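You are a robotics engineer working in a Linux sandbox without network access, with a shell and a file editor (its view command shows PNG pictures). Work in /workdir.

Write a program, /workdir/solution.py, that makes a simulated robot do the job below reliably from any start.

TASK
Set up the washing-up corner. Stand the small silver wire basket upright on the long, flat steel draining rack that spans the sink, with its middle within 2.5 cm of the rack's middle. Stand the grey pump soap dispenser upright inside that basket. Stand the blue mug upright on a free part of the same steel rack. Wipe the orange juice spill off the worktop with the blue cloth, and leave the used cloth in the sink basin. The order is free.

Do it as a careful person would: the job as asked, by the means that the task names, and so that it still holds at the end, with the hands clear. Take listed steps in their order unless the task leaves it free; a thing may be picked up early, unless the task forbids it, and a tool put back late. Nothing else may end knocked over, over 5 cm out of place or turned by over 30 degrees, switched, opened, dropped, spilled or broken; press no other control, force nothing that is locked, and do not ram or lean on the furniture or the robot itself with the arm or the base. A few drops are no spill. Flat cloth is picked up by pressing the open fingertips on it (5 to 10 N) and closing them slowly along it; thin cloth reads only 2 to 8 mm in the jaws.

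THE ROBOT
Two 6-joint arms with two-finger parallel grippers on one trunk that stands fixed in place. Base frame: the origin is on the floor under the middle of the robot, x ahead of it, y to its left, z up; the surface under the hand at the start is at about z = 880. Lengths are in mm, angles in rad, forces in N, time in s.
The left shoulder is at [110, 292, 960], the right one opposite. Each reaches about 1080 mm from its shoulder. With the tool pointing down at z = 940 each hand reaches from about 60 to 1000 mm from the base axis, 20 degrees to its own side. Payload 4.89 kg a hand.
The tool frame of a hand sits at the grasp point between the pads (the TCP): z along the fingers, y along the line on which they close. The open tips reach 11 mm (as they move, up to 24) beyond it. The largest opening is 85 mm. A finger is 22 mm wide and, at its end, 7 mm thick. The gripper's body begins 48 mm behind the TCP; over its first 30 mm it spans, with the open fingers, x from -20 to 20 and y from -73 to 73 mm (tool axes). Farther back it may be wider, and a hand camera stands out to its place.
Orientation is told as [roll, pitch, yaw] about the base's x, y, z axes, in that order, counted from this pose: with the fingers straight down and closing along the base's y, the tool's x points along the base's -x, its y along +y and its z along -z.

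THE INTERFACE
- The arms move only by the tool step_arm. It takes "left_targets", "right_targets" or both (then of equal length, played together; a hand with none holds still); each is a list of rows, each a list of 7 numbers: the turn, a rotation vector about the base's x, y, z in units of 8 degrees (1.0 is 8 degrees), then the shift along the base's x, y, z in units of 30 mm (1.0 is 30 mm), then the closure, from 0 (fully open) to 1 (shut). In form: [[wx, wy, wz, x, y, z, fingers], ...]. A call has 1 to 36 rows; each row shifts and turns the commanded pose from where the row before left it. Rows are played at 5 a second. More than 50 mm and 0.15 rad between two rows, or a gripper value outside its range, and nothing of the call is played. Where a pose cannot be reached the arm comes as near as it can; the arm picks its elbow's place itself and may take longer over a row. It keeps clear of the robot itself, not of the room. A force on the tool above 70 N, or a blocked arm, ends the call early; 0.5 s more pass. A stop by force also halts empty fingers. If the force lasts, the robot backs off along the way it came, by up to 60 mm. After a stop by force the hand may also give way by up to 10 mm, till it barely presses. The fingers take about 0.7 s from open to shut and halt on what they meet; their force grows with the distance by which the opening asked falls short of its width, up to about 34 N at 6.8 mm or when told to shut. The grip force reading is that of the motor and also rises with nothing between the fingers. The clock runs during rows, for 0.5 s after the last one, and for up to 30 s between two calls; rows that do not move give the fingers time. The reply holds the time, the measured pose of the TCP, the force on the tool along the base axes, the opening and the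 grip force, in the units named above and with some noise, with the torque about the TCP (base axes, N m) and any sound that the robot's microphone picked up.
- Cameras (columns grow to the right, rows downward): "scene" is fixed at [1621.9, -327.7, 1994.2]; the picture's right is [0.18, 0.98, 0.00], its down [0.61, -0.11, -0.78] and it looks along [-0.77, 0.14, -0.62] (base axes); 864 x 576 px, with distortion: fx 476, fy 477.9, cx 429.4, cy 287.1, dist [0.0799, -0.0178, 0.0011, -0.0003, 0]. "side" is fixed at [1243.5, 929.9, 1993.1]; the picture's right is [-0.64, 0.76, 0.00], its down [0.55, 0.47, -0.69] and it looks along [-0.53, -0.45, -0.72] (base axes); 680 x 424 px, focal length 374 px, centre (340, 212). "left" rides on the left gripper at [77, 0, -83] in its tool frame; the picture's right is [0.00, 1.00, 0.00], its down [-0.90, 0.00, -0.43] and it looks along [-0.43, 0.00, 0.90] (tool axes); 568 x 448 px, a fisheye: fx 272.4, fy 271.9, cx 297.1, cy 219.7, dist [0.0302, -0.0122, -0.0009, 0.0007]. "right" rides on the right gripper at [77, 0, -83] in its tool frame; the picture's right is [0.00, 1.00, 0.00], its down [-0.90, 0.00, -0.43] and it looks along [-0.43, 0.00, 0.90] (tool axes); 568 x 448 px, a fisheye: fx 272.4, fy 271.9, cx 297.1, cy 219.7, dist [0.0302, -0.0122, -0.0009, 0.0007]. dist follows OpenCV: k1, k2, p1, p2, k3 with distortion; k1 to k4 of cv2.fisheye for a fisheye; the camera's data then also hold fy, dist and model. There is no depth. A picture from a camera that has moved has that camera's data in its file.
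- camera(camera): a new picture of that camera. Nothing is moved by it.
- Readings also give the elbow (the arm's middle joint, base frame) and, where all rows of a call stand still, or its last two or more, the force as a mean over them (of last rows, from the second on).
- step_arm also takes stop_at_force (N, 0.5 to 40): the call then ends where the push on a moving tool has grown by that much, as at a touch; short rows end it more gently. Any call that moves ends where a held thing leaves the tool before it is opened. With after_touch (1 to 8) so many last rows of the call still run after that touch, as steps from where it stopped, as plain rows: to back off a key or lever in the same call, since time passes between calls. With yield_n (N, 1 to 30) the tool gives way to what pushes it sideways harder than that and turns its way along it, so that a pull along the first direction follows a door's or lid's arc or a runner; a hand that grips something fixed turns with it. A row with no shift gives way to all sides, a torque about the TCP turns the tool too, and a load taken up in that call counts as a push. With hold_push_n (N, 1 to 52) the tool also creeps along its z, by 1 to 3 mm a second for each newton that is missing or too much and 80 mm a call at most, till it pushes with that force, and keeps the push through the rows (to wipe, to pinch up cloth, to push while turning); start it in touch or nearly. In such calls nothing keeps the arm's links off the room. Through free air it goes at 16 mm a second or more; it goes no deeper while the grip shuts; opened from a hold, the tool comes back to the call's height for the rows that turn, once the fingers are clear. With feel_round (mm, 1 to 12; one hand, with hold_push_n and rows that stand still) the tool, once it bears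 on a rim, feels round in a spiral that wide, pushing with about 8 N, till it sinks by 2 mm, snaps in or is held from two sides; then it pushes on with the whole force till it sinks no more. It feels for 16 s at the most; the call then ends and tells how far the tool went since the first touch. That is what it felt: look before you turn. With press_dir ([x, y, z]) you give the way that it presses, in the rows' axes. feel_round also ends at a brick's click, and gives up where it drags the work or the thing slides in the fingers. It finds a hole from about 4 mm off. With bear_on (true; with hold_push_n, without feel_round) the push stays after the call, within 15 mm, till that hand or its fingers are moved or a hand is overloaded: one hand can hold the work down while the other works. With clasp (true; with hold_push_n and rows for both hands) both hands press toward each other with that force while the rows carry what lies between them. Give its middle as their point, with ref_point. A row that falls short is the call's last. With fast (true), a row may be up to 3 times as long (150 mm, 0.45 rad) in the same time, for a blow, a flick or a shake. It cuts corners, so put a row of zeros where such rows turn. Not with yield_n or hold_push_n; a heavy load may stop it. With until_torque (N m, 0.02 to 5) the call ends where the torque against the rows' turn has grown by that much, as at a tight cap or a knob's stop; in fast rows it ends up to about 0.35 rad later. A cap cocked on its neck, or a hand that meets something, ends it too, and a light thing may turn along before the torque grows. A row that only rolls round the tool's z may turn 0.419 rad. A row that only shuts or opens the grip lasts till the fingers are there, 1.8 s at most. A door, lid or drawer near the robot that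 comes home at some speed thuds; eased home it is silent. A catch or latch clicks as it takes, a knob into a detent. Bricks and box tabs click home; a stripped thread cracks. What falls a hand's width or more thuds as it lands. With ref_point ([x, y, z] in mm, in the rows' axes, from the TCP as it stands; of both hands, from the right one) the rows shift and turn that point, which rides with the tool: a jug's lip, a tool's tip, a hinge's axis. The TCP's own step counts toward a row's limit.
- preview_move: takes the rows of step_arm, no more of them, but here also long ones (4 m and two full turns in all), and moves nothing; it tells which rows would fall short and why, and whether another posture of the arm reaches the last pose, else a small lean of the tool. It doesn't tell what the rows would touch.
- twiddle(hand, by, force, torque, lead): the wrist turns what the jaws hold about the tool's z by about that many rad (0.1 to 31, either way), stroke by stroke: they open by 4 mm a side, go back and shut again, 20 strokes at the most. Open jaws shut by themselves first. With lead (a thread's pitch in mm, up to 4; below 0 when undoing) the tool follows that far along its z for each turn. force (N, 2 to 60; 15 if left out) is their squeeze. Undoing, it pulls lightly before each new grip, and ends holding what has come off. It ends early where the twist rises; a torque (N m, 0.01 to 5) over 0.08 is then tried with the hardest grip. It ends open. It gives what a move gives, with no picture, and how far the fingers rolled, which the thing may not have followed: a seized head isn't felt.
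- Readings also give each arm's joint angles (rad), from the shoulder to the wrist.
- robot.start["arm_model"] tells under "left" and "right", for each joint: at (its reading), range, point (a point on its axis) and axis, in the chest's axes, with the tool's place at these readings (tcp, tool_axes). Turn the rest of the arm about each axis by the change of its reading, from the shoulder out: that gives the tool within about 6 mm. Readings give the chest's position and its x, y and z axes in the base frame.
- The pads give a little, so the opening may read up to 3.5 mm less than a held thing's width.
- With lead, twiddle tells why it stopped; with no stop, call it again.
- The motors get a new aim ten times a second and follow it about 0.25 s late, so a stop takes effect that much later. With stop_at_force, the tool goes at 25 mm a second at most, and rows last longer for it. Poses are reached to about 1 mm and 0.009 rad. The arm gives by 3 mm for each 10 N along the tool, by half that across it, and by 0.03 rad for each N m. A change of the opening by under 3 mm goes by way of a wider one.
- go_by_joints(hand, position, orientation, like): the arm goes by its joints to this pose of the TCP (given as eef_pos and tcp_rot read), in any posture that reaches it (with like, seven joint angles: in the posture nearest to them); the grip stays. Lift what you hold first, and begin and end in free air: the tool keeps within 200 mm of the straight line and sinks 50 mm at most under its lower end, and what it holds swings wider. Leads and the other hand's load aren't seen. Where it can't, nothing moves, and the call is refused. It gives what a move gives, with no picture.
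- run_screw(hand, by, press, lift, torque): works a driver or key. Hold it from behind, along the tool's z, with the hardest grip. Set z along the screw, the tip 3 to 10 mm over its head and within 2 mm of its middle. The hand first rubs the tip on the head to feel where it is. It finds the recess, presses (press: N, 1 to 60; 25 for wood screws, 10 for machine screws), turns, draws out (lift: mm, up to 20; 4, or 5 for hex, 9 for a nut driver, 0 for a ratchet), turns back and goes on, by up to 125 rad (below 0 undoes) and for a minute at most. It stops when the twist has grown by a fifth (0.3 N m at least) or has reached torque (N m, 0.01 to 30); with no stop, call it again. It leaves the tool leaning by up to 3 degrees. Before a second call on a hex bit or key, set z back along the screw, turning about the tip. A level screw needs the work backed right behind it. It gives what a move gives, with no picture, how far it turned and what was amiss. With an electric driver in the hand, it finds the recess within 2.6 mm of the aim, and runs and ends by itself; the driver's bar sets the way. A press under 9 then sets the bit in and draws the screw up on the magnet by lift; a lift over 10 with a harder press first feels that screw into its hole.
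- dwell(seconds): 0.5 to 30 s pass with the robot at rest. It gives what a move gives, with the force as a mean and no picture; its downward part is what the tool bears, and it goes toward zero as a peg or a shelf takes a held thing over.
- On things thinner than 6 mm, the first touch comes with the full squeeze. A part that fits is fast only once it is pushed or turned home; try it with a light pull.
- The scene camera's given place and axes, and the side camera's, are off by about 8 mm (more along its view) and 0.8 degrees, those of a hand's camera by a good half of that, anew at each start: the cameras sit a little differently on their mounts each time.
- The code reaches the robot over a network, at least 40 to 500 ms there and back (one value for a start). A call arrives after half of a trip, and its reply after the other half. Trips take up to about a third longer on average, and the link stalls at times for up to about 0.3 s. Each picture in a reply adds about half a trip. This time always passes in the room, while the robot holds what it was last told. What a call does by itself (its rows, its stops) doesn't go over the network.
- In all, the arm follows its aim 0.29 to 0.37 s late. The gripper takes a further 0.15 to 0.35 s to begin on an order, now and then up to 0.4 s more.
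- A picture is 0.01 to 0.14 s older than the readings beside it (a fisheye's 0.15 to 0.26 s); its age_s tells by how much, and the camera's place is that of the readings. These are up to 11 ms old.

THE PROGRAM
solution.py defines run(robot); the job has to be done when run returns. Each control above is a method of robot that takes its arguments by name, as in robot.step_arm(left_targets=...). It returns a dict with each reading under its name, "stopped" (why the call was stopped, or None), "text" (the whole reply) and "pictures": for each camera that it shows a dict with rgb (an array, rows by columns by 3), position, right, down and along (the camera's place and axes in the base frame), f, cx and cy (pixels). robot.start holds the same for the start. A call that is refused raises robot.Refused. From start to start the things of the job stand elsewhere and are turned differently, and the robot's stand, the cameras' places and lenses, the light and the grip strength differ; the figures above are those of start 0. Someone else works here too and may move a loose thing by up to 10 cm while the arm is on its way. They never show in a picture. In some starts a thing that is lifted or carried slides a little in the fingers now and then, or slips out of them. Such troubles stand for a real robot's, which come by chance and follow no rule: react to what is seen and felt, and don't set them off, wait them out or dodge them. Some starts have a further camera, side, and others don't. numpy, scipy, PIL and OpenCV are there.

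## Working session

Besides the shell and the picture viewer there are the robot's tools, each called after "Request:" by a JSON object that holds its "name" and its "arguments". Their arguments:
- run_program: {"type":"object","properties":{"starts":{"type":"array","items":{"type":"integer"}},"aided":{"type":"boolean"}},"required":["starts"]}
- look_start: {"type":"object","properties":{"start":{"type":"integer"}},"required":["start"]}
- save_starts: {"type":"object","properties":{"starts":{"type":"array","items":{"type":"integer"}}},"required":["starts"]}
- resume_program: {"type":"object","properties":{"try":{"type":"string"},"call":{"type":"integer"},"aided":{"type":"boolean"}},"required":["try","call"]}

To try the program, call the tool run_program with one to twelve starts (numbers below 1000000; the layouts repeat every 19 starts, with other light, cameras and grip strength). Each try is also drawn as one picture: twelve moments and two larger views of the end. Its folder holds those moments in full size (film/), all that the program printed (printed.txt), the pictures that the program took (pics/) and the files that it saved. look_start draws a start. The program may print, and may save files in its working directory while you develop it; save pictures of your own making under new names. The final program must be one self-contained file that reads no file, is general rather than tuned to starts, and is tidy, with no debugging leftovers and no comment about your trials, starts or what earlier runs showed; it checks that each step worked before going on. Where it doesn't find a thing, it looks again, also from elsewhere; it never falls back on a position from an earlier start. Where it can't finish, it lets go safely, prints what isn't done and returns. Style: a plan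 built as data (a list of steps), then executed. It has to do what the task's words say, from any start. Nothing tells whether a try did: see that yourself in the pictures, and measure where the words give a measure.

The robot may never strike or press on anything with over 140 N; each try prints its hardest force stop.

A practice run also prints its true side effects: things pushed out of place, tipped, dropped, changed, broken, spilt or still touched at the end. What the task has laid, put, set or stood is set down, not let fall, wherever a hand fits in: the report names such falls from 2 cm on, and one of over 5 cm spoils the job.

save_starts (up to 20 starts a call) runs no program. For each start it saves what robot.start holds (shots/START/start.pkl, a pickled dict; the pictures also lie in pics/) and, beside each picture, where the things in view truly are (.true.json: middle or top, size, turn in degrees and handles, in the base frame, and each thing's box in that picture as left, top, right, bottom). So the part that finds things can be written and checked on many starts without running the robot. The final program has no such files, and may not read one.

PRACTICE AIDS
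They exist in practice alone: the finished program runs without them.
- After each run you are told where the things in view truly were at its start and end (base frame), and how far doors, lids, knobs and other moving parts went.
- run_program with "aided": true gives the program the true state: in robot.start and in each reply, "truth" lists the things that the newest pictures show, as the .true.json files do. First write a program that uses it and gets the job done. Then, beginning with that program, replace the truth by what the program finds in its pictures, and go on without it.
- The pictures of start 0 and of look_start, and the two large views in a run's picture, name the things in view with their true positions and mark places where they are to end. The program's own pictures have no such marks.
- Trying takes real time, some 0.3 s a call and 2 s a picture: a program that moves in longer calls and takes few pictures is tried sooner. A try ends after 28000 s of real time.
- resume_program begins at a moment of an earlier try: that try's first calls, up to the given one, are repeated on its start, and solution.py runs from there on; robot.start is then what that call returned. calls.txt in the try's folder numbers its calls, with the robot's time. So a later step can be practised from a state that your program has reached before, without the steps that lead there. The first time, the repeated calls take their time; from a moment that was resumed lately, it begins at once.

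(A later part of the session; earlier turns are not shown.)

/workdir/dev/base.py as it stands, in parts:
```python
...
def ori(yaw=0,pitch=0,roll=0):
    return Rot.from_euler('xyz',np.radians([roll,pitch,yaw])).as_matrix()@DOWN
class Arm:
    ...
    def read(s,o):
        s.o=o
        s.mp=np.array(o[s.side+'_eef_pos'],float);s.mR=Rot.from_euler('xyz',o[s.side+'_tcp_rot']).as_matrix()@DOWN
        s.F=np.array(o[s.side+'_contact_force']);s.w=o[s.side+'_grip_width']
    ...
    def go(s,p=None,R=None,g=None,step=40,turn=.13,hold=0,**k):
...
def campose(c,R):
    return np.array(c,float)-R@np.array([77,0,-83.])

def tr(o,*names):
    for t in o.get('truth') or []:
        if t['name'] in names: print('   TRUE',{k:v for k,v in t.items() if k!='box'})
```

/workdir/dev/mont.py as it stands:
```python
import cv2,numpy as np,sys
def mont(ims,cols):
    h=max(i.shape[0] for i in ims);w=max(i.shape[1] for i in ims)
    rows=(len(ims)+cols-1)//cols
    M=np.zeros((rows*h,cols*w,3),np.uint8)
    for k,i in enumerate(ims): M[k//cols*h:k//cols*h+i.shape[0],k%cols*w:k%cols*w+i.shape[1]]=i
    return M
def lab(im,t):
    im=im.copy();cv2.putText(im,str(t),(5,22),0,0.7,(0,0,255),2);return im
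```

View /workdir/v/a.png

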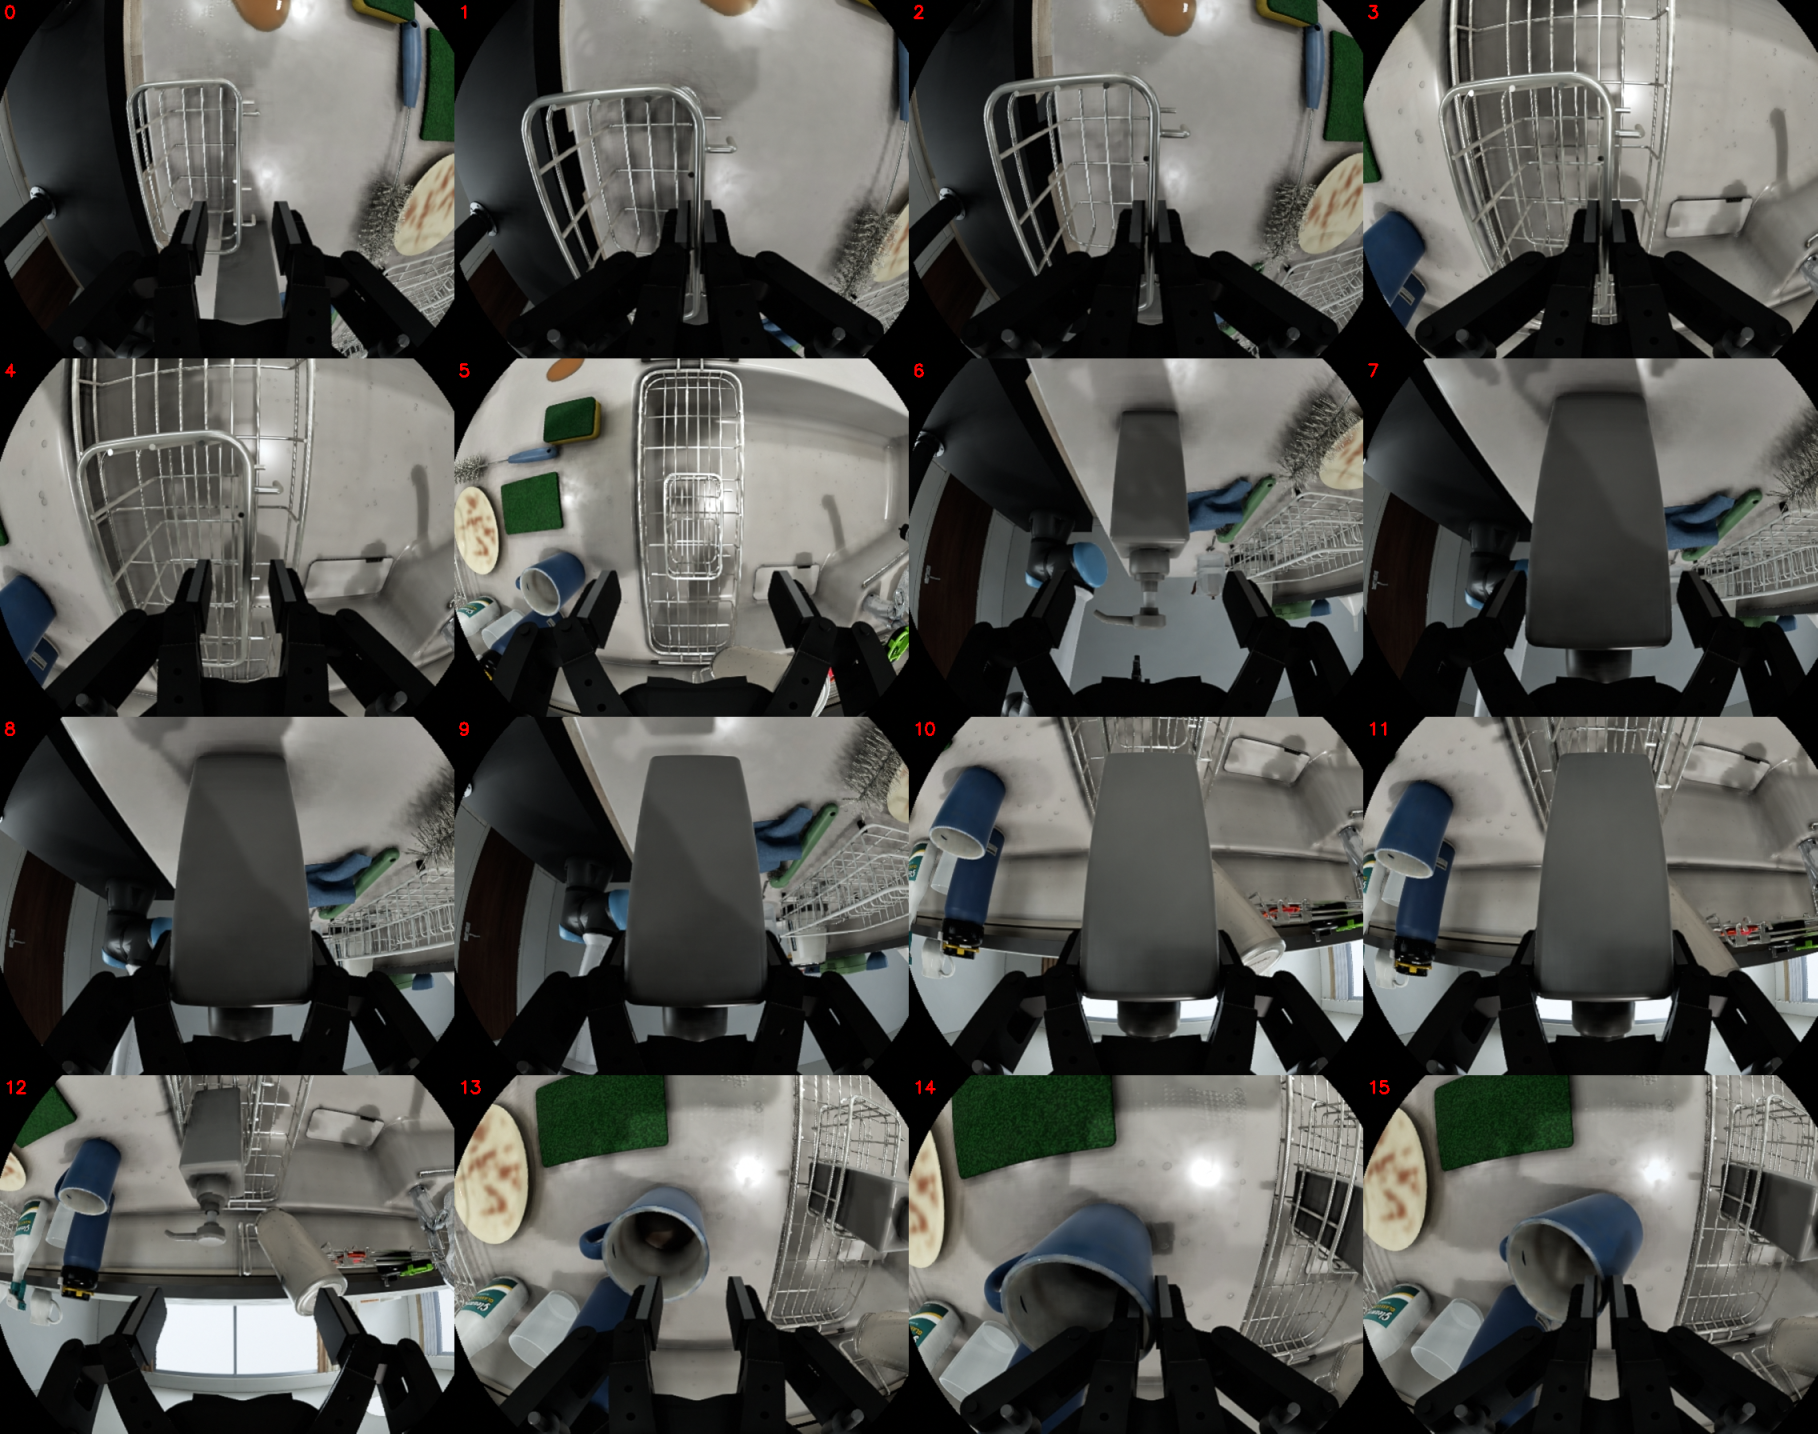

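```bash
cd /workdir; tail -5 runs/003_start1/calls.txt; cat dev/base.py > solution.py; cat >> solution.py <<'E'
def run(robot):
    L=Arm(robot,'left');k=[0]
    def snap(*n):
        o=L.snap('e%02d'%k[0]);k[0]+=1;tr(o,*n);return o
    def side():
        o=L.snap('s%02d'%k[0],'scene');k[0]+=1;tr(o,C)
    C='dish cloth'
    L.go(hold=4,hold_push_n=7)
    rows=[[0]*6+[g] for g in np.linspace(.1,1,10)]+[[0]*6+[1]]*2
    o=robot.step_arm(left_targets=rows,hold_push_n=7);L.read(o);L.g=1;print(o['text'])
    snap(C)
    L.go([449,-184,1000],ori(),step=20,hold=2);snap(C)
    L.go([449,-184,1130],step=25,hold=2);snap(C);side()
    L.go([380,290,1130],step=30,hold=2);snap(C);side()
    L.go([380,290,930],step=20,hold=2);snap(C)
    L.go([380,290,890],step=5,stop_at_force=5);snap(C);side()
    L.go(hold=3,hold_push_n=6)
    L.go([380,240,L.mp[2]],step=10,hold_push_n=6);L.go([380,340,L.mp[2]],step=10,hold_push_n=6);snap(C)
    L.go([380,240,L.mp[2]],step=10,hold_push_n=6);snap(C)
    L.go([380,240,1130],step=25);L.go([330,400,1130],step=25,hold=2);snap(C);side()
E
```

```text
61 99.0 s camera
62 101.0 s step_arm
63 104.5 s step_arm
64 106.0 s step_arm
65 106.0 s camera
```

Request:
{"name": "resume_program", "arguments": {"try": "003_start1", "call": 64, "aided": true}}

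```text
start 1: the program ran to its end; ended at 161 s after 26 calls; force stops 0; side effects: dish cloth is still touched; picture: runs/004_start1/film.png
truly, at the start (base frame, mm): wire sponge basket top [325.0, 111.0, 884.0], turned -90.0 degrees; wire draining rack top [687.0, 545.0, 849.0], turned -90.0 degrees; soap dispenser middle [370.0, 20.0, 959.0], turned -90.0 degrees; mug middle [770.0, 302.0, 927.0], turned -90.0 degrees; dish cloth middle [449.0, -184.0, 896.0], its own corners [[412.0, -139.0, 881.0], [379.0, -215.0, 881.0], [521.0, -233.0, 881.0], [525.0, -63.0, 892.0]], 29% lying open; sink top [590.0, 880.0, 683.0], turned -90.0 degrees; soap pump middle [366.0, 20.0, 1073.0], slid to -0.0 (shut 0.0, open 12.0); pump collar middle [370.0, 20.0, 973.0], turned -90.0 degrees; sponge middle [510.0, 350.0, 896.0]; steel flask middle [867.0, 630.0, 1021.0], turned -89.0 degrees; outer shelf hook middle [837.0, 708.0, 1036.0], slid to 0.0 (shut 0.0, open -15.0); inner shelf hook middle [837.0, 748.0, 1036.0], slid to 0.0 (shut 0.0, open -40.0); bottle brush middle [553.0, 150.0, 912.0], turned -90.0 degrees; dish brush middle [557.0, -180.0, 900.0], turned -91.0 degrees; spout seal middle [878.0, 743.0, 1027.0], turned -90.0 degrees; scouring pad middle [645.0, 245.0, 885.0], turned -86.0 degrees
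truly, at the end (base frame, mm): wire sponge basket top [731.0, 516.0, 854.0], turned -3.0 degrees; wire draining rack top [687.0, 541.0, 849.0], turned -90.0 degrees; soap dispenser middle [725.0, 515.0, 934.0], turned 5.0 degrees; mug middle [529.0, 552.0, 897.0], turned -88.0 degrees; dish cloth middle [327.0, 409.0, 1095.0], its own corners [[298.0, 439.0, 1039.0], [280.0, 407.0, 1022.0], [369.0, 389.0, 1029.0], [348.0, 441.0, 1005.0]], 12% lying open; sink top [590.0, 880.0, 683.0], turned -90.0 degrees; sponge middle [503.0, 351.0, 896.0]; bottle brush middle [553.0, 150.0, 912.0], turned -90.0 degrees; soap pump middle [725.0, 511.0, 1048.0], slid to -0.0 (shut 0.0, open 12.0); scouring pad middle [645.0, 245.0, 885.0], turned -86.0 degrees; pump collar middle [725.0, 515.0, 948.0], turned 5.0 degrees; measuring jug middle [605.0, -600.0, 952.0], turned -90.0 degrees
truly, parts that move: soap pump slides from 0 (shut) to 12 (open) mm: -0 at the start, -0 to -0 on the way, -0 at the end; outer shelf hook slides from 0 (shut) to -15 (open) mm: 0 at the start, 0 to 0 on the way, 0 at the end; inner shelf hook slides from 0 (shut) to -40 (open) mm: 0 at the start, 0 to 0 on the way, 0 at the end; bottle holder slides from 0 (shut) to 350 (open) mm: 0.1 at the start, 0.1 to 0.1 on the way, 0.1 at the end; yellow spout cover turns from 0 (shut) to 176 (open) degrees: -0 at the start, -0 to -0 on the way, -0 at the end; green spout cover turns from 0 (shut) to 176 (open) degrees: 175.9 at the start, 175.9 to 175.9 on the way, 175.9 at the end; spray bottle trigger turns from 0 (shut) to 20 (open) degrees: -0 at the start, -0 to -0 on the way, -0 at the end; top drawer slides from 0 (shut) to 475 (open) mm: 0 at the start, 0 to 0 on the way, 0 at the end
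 881.0], [316.0, 278.0, 881.0], [419.0, 270.0, 883.0], [399.0, 347.0, 881.0]], 'lies_open': 0.18}
   TRUE {'name': 'dish cloth', 'centre': [375.0, 298.0, 897.0], 'corners': [[460.0, 258.0, 886.0], [425.0, 351.0, 900.0], [316.0, 349.0, 884.0], [311.0, 263.0, 890.0]], 'top_z': 930.0, 'own_corners': [[353.0, 323.0, 881.0], [316.0, 278.0, 881.0], [419.0, 270.0, 883.0], [399.0, 347.0, 881.0]], 'lies_open': 0.18}
left t 148.2 cmd [380.6 290.9 910.3] at [380.5 291.  909.5] [-0.001, 0.0, 0.002] F [0.  0.7 4.8] T [0.0, 0.0, 0.0] w 6.3 21.2 []
left t 150.1 cmd [380.  240.  909.5] at [379.8 240.7 909. ] [0.002, -0.002, -0.006] F [0.5 2.2 5.2] T [0.03, 0.01, -0.01] w 6.3 22.1 []
left t 152.9 cmd [380. 340. 909.] at [380.1 338.2 909.1] [-0.007, -0.005, 0.002] F [-0.2 -1.8  5.8] T [-0.11, 0.0, -0.04] w 6.3 22.3 []
   TRUE {'name': 'dish cloth', 'centre': [374.0, 341.0, 896.0], 'corners': [[451.0, 362.0, 881.0], [322.0, 382.0, 899.0], [298.0, 315.0, 899.0], [436.0, 255.0, 881.0]], 'top_z': 928.0, 'own_corners': [[347.0, 360.0, 881.0], [323.0, 289.0, 881.0], [436.0, 255.0, 881.0], [388.0, 397.0, 881.0]], 'lies_open': 0.19}
left t 155.7 cmd [380.  240.  909.1] at [379.7 241.  909.1] [0.002, 0.002, 0.002] F [0.1 2.1 6.1] T [0.01, -0.02, 0.01] w 6.3 22.4 []
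   TRUE {'name': 'dish cloth', 'centre': [376.0, 259.0, 896.0], 'corners': [[448.0, 173.0, 881.0], [394.0, 359.0, 882.0], [297.0, 309.0, 893.0], [362.0, 191.0, 882.0]], 'top_z': 928.0, 'own_corners': [[351.0, 335.0, 881.0], [318.0, 248.0, 881.0], [445.0, 165.0, 881.0], [394.0, 359.0, 882.0]], 'lies_open': 0.23}
left t 158.3 cmd [ 380.  240. 1130.] at [ 378.9  238.7 1127.5] [-0.002, 0.003, 0.002] F [-0.5  0.4  0.8] T [-0.06, 0.01, -0.01] w 6.3 21.5 []
left t 160.8 cmd [ 330.  400. 1130.] at [ 330.1  401.7 1130.3] [-0.01, 0.002, 0.007] F [ 0.5 -0.3 -0.3] T [-0.04, 0.03, 0.01] w 6.3 21.8 []
   TRUE {'name': 'dish cloth', 'centre': [327.0, 409.0, 1095.0], 'corners': [[405.0, 402.0, 1083.0], [359.0, 470.0, 1113.0], [266.0, 433.0, 1061.0], [270.0, 374.0, 1071.0]], 'top_z': 1149.0, 'own_corners': [[296.0, 437.0, 1038.0], [279.0, 404.0, 1022.0], [370.0, 389.0, 1029.0], [348.0, 435.0, 1004.0]], 'lies_open': 0.12}
   TRUE {'name': 'dish cloth', 'centre': [327.0, 409.0, 1095.0], 'corners': [[407.0, 407.0, 1090.0], [360.0, 470.0, 1114.0], [267.0, 435.0, 1061.0], [269.0, 375.0, 1071.0]], 'top_z': 1149.0, 'own_corners': [[298.0, 439.0, 1038.0], [279.0, 406.0, 1022.0], [369.0, 390.0, 1029.0], [348.0, 439.0, 1004.0]], 'lies_open': 0.12}
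```

```bash
cd /workdir; cut -c1-300 runs/004_start1/printed.txt | sed 's/"stopped in row.*//' | grep -v '^right\|chest' | head -34; python3 -c "
import sys,pickle,glob;sys.path.insert(0,'dev')
from mont import *
def g(f):
    im=pickle.load(open(f,'rb'))['pic']['rgb'][...,::-1]
    if im.shape[1]>600: im=cv2.resize(im[130:354,250:534],None,fx=2,fy=2)
    return lab(im,f[-7:-4])
fs=sorted(glob.glob('runs/004_start1/*.pkl'),key=lambda f:f[-6:])
cv2.imwrite('v/a.png',cv2.resize(mont([g(f) for f in fs],4),None,fx=.75,fy=.75,interpolation=cv2.INTER_AREA))
"
```

```text
left t 107.7 cmd [ 449.5 -185.7  895.7] at [ 449.6 -186.2  894.5] [0.026, -0.004, -0.007] F [-0.2 -1.3  7. ] T [-0.34, 0.0, 0.0] w 85.6 1.5 []
time: 132.1
left_eef_pos: [449.9, -186.5, 907.7]
left_tcp_rot: [0.033, -0.005, -0.005]
left_contact_force: [0.4, -1.3, 6.9]
left_mean force: [0.19, -0.15, 7.54]
left_ft_torque: [-0.06, 0.03, -0.01]
left_grip_width: 6.3
left_grasp_force: 23.1
left_joint angles: [0.822, 0.637, 0.0, 1.326, 1.943, 1.597, 0.817]
left_elbow: [227.5, 229.5, 1299.5]
left joints allow a turn about the tool's z of: [3.84, -2.094]
   TRUE {'name': 'dish cloth', 'centre': [446.0, -177.0, 896.0], 'corners': [[525.0, -248.0, 888.0], [500.0, -77.0, 895.0], [364.0, -137.0, 888.0], [377.0, -221.0, 882.0]], 'top_z': 927.0, 'own_corners': [[406.0, -131.0, 881.0], [377.0, -221.0, 882.0], [509.0, -269.0, 881.0], [500.0, -77.0, 895.0]],
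left t 134.3 cmd [ 449. -184. 1000.] at [ 448.1 -183.4  995.3] [0.005, 0.002, 0.004] F [ 0.5  0.  -1.5] T [-0.01, 0.03, 0.02] w 6.3 22.2 []
   TRUE {'name': 'dish cloth', 'centre': [444.0, -175.0, 963.0], 'corners': [[526.0, -187.0, 958.0], [493.0, -119.0, 988.0], [378.0, -138.0, 938.0], [379.0, -209.0, 941.0]], 'top_z': 1015.0, 'own_corners': [[420.0, -145.0, 914.0], [389.0, -191.0, 893.0], [492.0, -201.0, 896.0], [469.0, -121.0, 881.0
left t 136.7 cmd [ 449. -184. 1130.] at [ 448.6 -184.8 1132.3] [0.003, 0.002, -0.005] F [-0.7  0.3 -0.2] T [0.0, 0.0, -0.01] w 6.3 22.6 []
   TRUE {'name': 'dish cloth', 'centre': [445.0, -176.0, 1100.0], 'corners': [[529.0, -182.0, 1100.0], [493.0, -120.0, 1124.0], [380.0, -138.0, 1075.0], [387.0, -214.0, 1078.0]], 'top_z': 1151.0, 'own_corners': [[422.0, -145.0, 1050.0], [390.0, -190.0, 1029.0], [489.0, -200.0, 1032.0], [470.0, -125.
   TRUE {'name': 'dish cloth', 'centre': [445.0, -176.0, 1100.0], 'corners': [[529.0, -182.0, 1100.0], [493.0, -120.0, 1124.0], [380.0, -138.0, 1075.0], [387.0, -214.0, 1078.0]], 'top_z': 1151.0, 'own_corners': [[422.0, -145.0, 1050.0], [390.0, -190.0, 1029.0], [489.0, -200.0, 1032.0], [470.0, -125.
left t 141.2 cmd [ 380.  290. 1130.] at [ 380.7  291.4 1131.9] [-0.003, 0.0, 0.002] F [ 0.5 -0.2 -0.1] T [-0.02, -0.01, -0.02] w 6.3 22.5 []
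   TRUE {'name': 'dish cloth', 'centre': [377.0, 299.0, 1099.0], 'corners': [[458.0, 290.0, 1092.0], [422.0, 358.0, 1122.0], [312.0, 336.0, 1074.0], [321.0, 260.0, 1077.0]], 'top_z': 1151.0, 'own_corners': [[354.0, 328.0, 1049.0], [323.0, 283.0, 1028.0], [423.0, 273.0, 1031.0], [401.0, 348.0, 1014.0
   TRUE {'name': 'dish cloth', 'centre': [377.0, 300.0, 1099.0], 'corners': [[458.0, 290.0, 1092.0], [422.0, 358.0, 1122.0], [313.0, 338.0, 1074.0], [320.0, 262.0, 1077.0]], 'top_z': 1151.0, 'own_corners': [[355.0, 330.0, 1049.0], [322.0, 287.0, 1028.0], [423.0, 274.0, 1031.0], [399.0, 349.0, 1014.0
left t 144.6 cmd [380. 290. 930.] at [378.7 289.2 928. ] [-0.003, 0.0, 0.003] F [-0.8 -0.1  0.3] T [-0.01, 0.02, -0.01] w 6.3 22.4 []
   TRUE {'name': 'dish cloth', 'centre': [374.0, 297.0, 906.0], 'corners': [[458.0, 309.0, 903.0], [316.0, 348.0, 884.0], [300.0, 273.0, 899.0], [459.0, 257.0, 887.0]], 'top_z': 947.0, 'own_corners': [[353.0, 323.0, 881.0], [316.0, 279.0, 881.0], [421.0, 275.0, 885.0], [399.0, 347.0, 881.0]], 'lies_
STOP stopped in row 6 (left hand): the force on the tool changed by as much as was asked; the commanded pose now lies on the row's line, as far along as the tool got
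left t 146.5 cmd [380.6 290.9 910.3] at [380.6 290.9 910.3] [-0.003, 0.0, 0.002] F [0.3 0.6 2.3] T [-0.02, 0.03, 0.0] w 6.3 22.5 [
   TRUE {'name': 'dish cloth', 'centre': [375.0, 298.0, 897.0], 'corners': [[460.0, 258.0, 886.0], [425.0, 351.0, 900.0], [316.0, 349.0, 884.0], [311.0, 263.0, 890.0]], 'top_z': 930.0, 'own_corners': [[353.0, 323.0, 881.0], [316.0, 278.0, 881.0], [419.0, 270.0, 883.0], [399.0, 347.0, 881.0]], 'lies_
   TRUE {'name': 'dish cloth', 'centre': [375.0, 298.0, 897.0], 'corners': [[460.0, 258.0, 886.0], [425.0, 351.0, 900.0], [316.0, 349.0, 884.0], [311.0, 263.0, 890.0]], 'top_z': 930.0, 'own_corners': [[353.0, 323.0, 881.0], [316.0, 278.0, 881.0], [419.0, 270.0, 883.0], [399.0, 347.0, 881.0]], 'lies_
left t 148.2 cmd [380.6 290.9 910.3] at [380.5 291.  909.5] [-0.001, 0.0, 0.002] F [0.  0.7 4.8] T [0.0, 0.0, 0.0] w 6.3 21.2 []
left t 150.1 cmd [380.  240.  909.5] at [379.8 240.7 909. ] [0.002, -0.002, -0.006] F [0.5 2.2 5.2] T [0.03, 0.01, -0.01] w 6.3 22.1 []
left t 152.9 cmd [380. 340. 909.] at [380.1 338.2 909.1] [-0.007, -0.005, 0.002] F [-0.2 -1.8  5.8] T [-0.11, 0.0, -0.04] w 6.3 22.3 []
   TRUE {'name': 'dish cloth', 'centre': [374.0, 341.0, 896.0], 'corners': [[451.0, 362.0, 881.0], [322.0, 382.0, 899.0], [298.0, 315.0, 899.0], [436.0, 255.0, 881.0]], 'top_z': 928.0, 'own_corners': [[347.0, 360.0, 881.0], [323.0, 289.0, 881.0], [436.0, 255.0, 881.0], [388.0, 397.0, 881.0]], 'lies_
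left t 155.7 cmd [380.  240.  909.1] at [379.7 241.  909.1] [0.002, 0.002, 0.002] F [0.1 2.1 6.1] T [0.01, -0.02, 0.01] w 6.3 22.4 []
   TRUE {'name': 'dish cloth', 'centre': [376.0, 259.0, 896.0], 'corners': [[448.0, 173.0, 881.0], [394.0, 359.0, 882.0], [297.0, 309.0, 893.0], [362.0, 191.0, 882.0]], 'top_z': 928.0, 'own_corners': [[351.0, 335.0, 881.0], [318.0, 248.0, 881.0], [445.0, 165.0, 881.0], [394.0, 359.0, 882.0]], 'lies_
left t 158.3 cmd [ 380.  240. 1130.] at [ 378.9  238.7 1127.5] [-0.002, 0.003, 0.002] F [-0.5  0.4  0.8] T [-0.06, 0.01, -0.01] w 6.3 21.5 []
```

View /workdir/v/a.png

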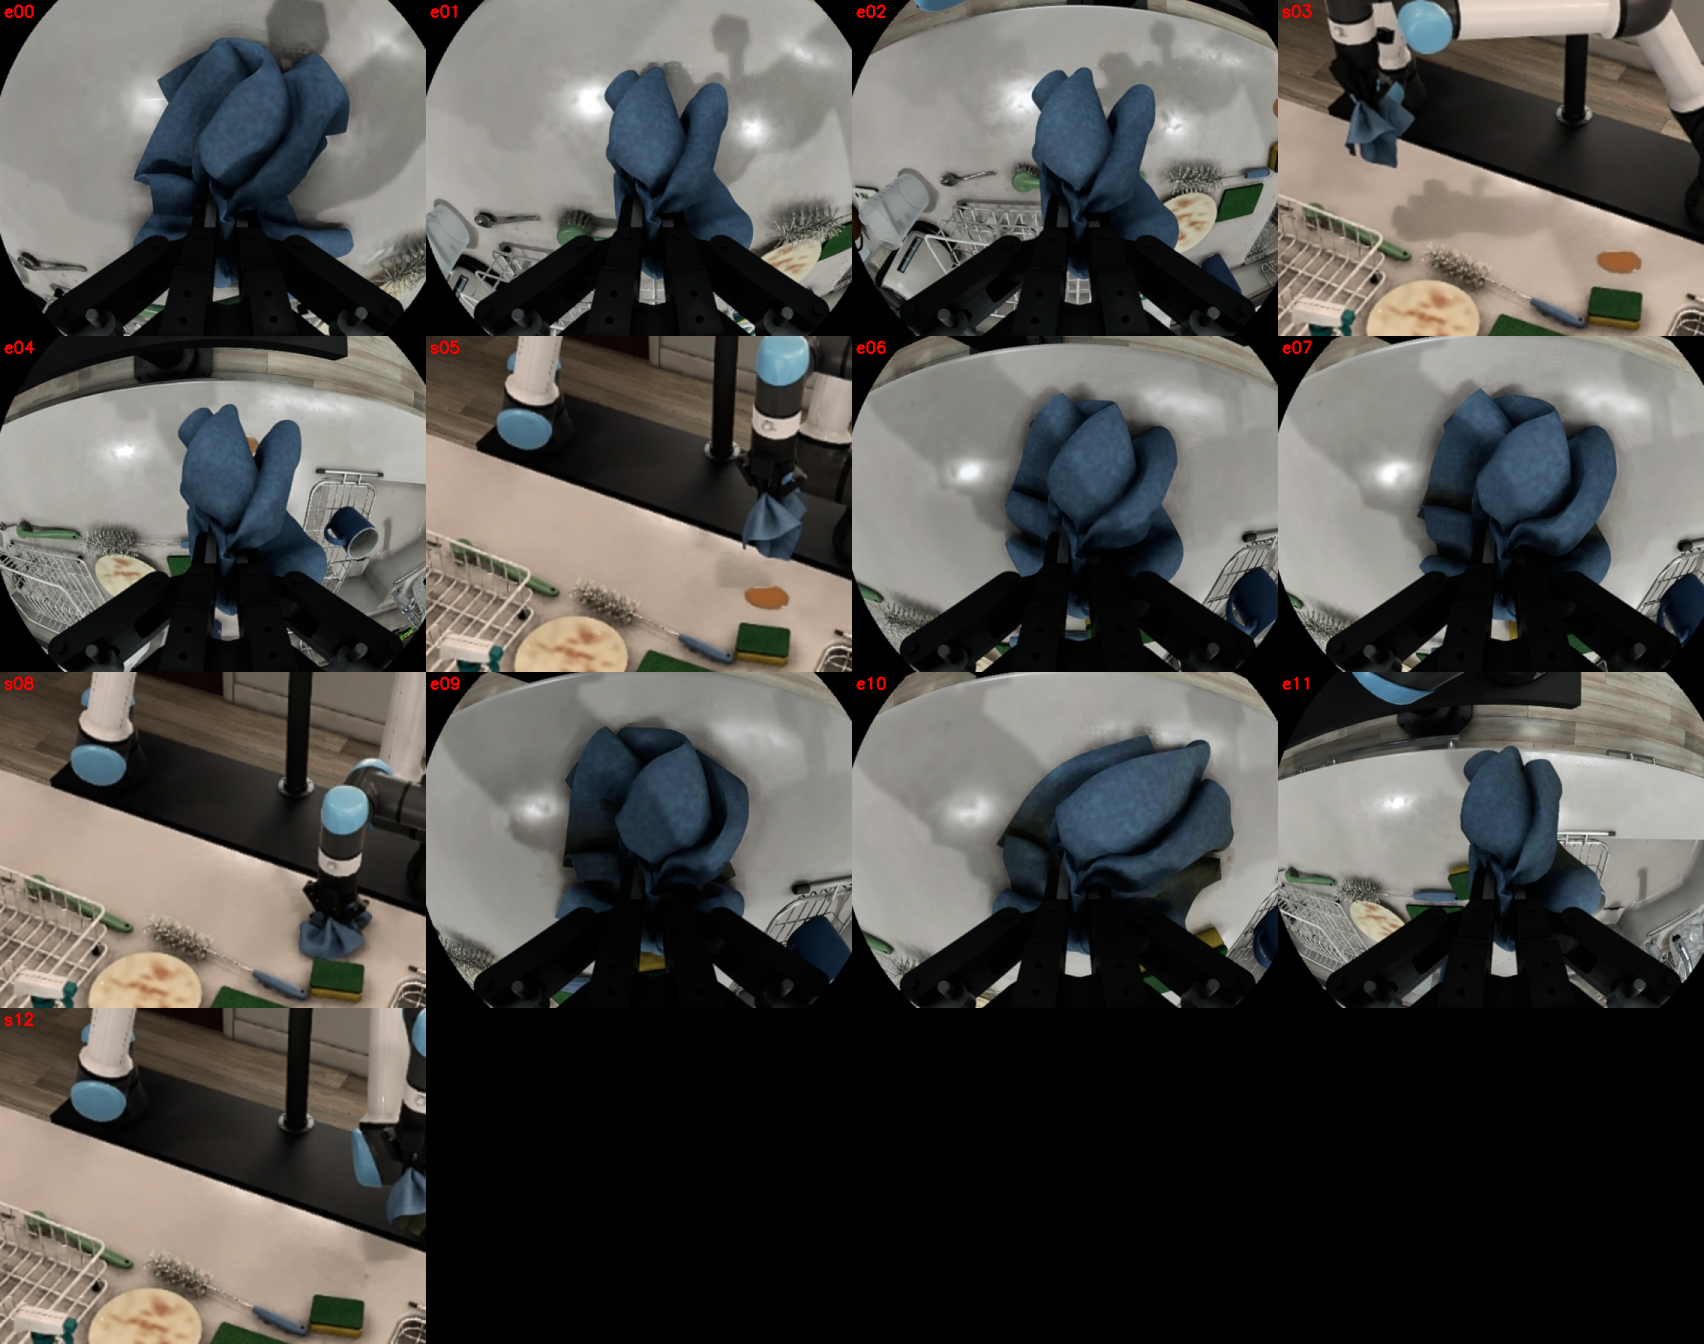

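```bash
cd /workdir; cat dev/base.py > solution.py; cat >> solution.py <<'E'
def run(robot):
    L=Arm(robot,'left');Rr=Arm(robot,'right')
    T={t['name']:t for t in robot.start['truth']}
    B='wire sponge basket';D='soap dispenser';M='mug'
    def upd(o):
        for t in o.get('truth') or []: T[t['name']]=t
    def short(n):
        t=T[n];print('    T',n,t.get('top') or t['centre'],t['yaw'],t.get('tilt'))
    Rr.go([330,-680,1280])
    def snap(name):
        o=L.snap(name);upd(o);return o
    def go(*a,n=None,**k):
        o=L.go(*a,**k);upd(o)
        if n: short(n)
        return o
    def fine(p,R):
        for i in range(2): go(p,R)
    def view(name,c,yaw,pitch,roll=0):
        R=ori(yaw,pitch,roll);go(campose(c,R),R,hold=1);snap(name)
    go([500,450,1250],ori())
    view('v0',[500,560,1330],0,15)
    view('v1',[700,420,1330],0,25)
    view('v2',[600,250,1330],-45,10)
    view('v3',[450,250,1330],-90,0)
    view('v4',[480,0,1330],-90,25)
    view('v5',[380,-50,1330],0,15)
    rk=np.array(T['wire draining rack']['top'])
    def bc(): 
        a=np.radians(T[B]['yaw']);return np.array(T[B]['top'])-35*np.array([np.cos(a),np.sin(a),0])
    b=bc();go([b[0]+35,b[1],1180],ori(-90,10),g=.55,n=B);snap('b0');b=bc()
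    go([b[0]+35,b[1],1120],ori(-90),n=B);b=bc()
    go([b[0]+35,b[1],1020],n=B);b=bc();fine([b[0]+35,b[1],1020],ori(-90));snap('b1')
    go([b[0]+35,b[1],953],step=20,stop_at_force=8,n=B);go(g=1,n=B);snap('b2')
    go([b[0]+35,b[1],980],step=10,n=B);go([b[0]+35,b[1],1025],step=15,n=B);snap('b3')
    go([rk[0]-100,rk[1]-100,1025],ori(-45),step=30,n=B);go([rk[0],rk[1]+33,1000],ori(0),step=30,n=B);go([rk[0],rk[1]+33,965],step=20,n=B);snap('b4')
    go([rk[0],rk[1]+33,905],step=5,stop_at_force=3,n=B);go(g=.6,n=B)
    go([rk[0],rk[1]+33,1100],step=25,g=.6,n=B);go([rk[0],rk[1],1120],ori(0,15),g=0,hold=1);snap('b5')
    go([rk[0]-100,rk[1]-30,1080],ori(0,-15),g=0,hold=1);snap('b6')
    d=np.array(T[D]['centre'])
    R=ori(-90,-45);z=R[:,2];g=np.array([d[0],d[1],993])
    go([d[0],d[1]+130,1200],ori(-90,-10));snap('d0');short(D);d=np.array(T[D]['centre']);g=np.array([d[0],d[1],993])
    go(g-100*z,R,hold=1,n=D);snap('d1');d=np.array(T[D]['centre']);g=np.array([d[0],d[1],993]);fine(g-90*z,R)
    go(g,step=20,stop_at_force=8,n=D);go(g=1,n=D);snap('d2')
    go(g+[0,0,25],step=10,n=D);go(g+[0,0,70],step=15,n=D);snap('d3')
    b=bc();yb=T[B]['yaw']
    go([rk[0]-150,rk[1]-150,1085],ori(-45,-45),step=30,n=D);go([b[0]+20,b[1],1085],ori(yb,-45),step=30,n=D);fine([b[0]+20,b[1],1085],ori(yb,-45));snap('d4')
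    go([b[0]+20,b[1],950],step=10,stop_at_force=5,n=D);snap('d5');short(B)
    if L.mp[2]>1020: return
    go(g=0,n=D)
    go(L.mp-90*L.R[:,2],step=20,n=D);snap('d6')
    go([rk[0]-100,rk[1]-50,1200],ori(0,0));
    def mc():
        a=np.radians(T[M]['yaw']);return np.array(T[M]['centre'])-19*np.array([np.cos(a),np.sin(a),0])
    m=mc();h=T[M]['yaw']%180
    yaw=0 if not 45<h<135 else (h-90+50 if h<90 else h-90-50)
    go([m[0]-30,m[1]+30,1200],ori(0,10));snap('m0');m=mc();short(M)
    R=ori(yaw);go([m[0],m[1],1130],R,n=M);m=mc();go([m[0],m[1],1030],n=M);snap('m1');m=mc();fine([m[0],m[1],1000],R);snap('m2')
    go([m[0],m[1],945],step=20,stop_at_force=8,n=M);go(g=1,n=M);snap('m3')
    go([m[0],m[1],965],step=10,n=M);go([m[0],m[1],995],step=15,n=M);snap('m4')
    go([rk[0]-160,rk[1]-100,995],step=30,n=M);go([rk[0]-160,rk[1],985],step=30,n=M);go([rk[0]-160,rk[1],960],step=20,n=M);snap('m5')
    go([rk[0]-160,rk[1],900],step=5,stop_at_force=4,n=M);go(g=0,n=M)
    go([rk[0]-160,rk[1],1150],step=25,hold=1,n=M);snap('m6')
E
```

```text
(no output)
```

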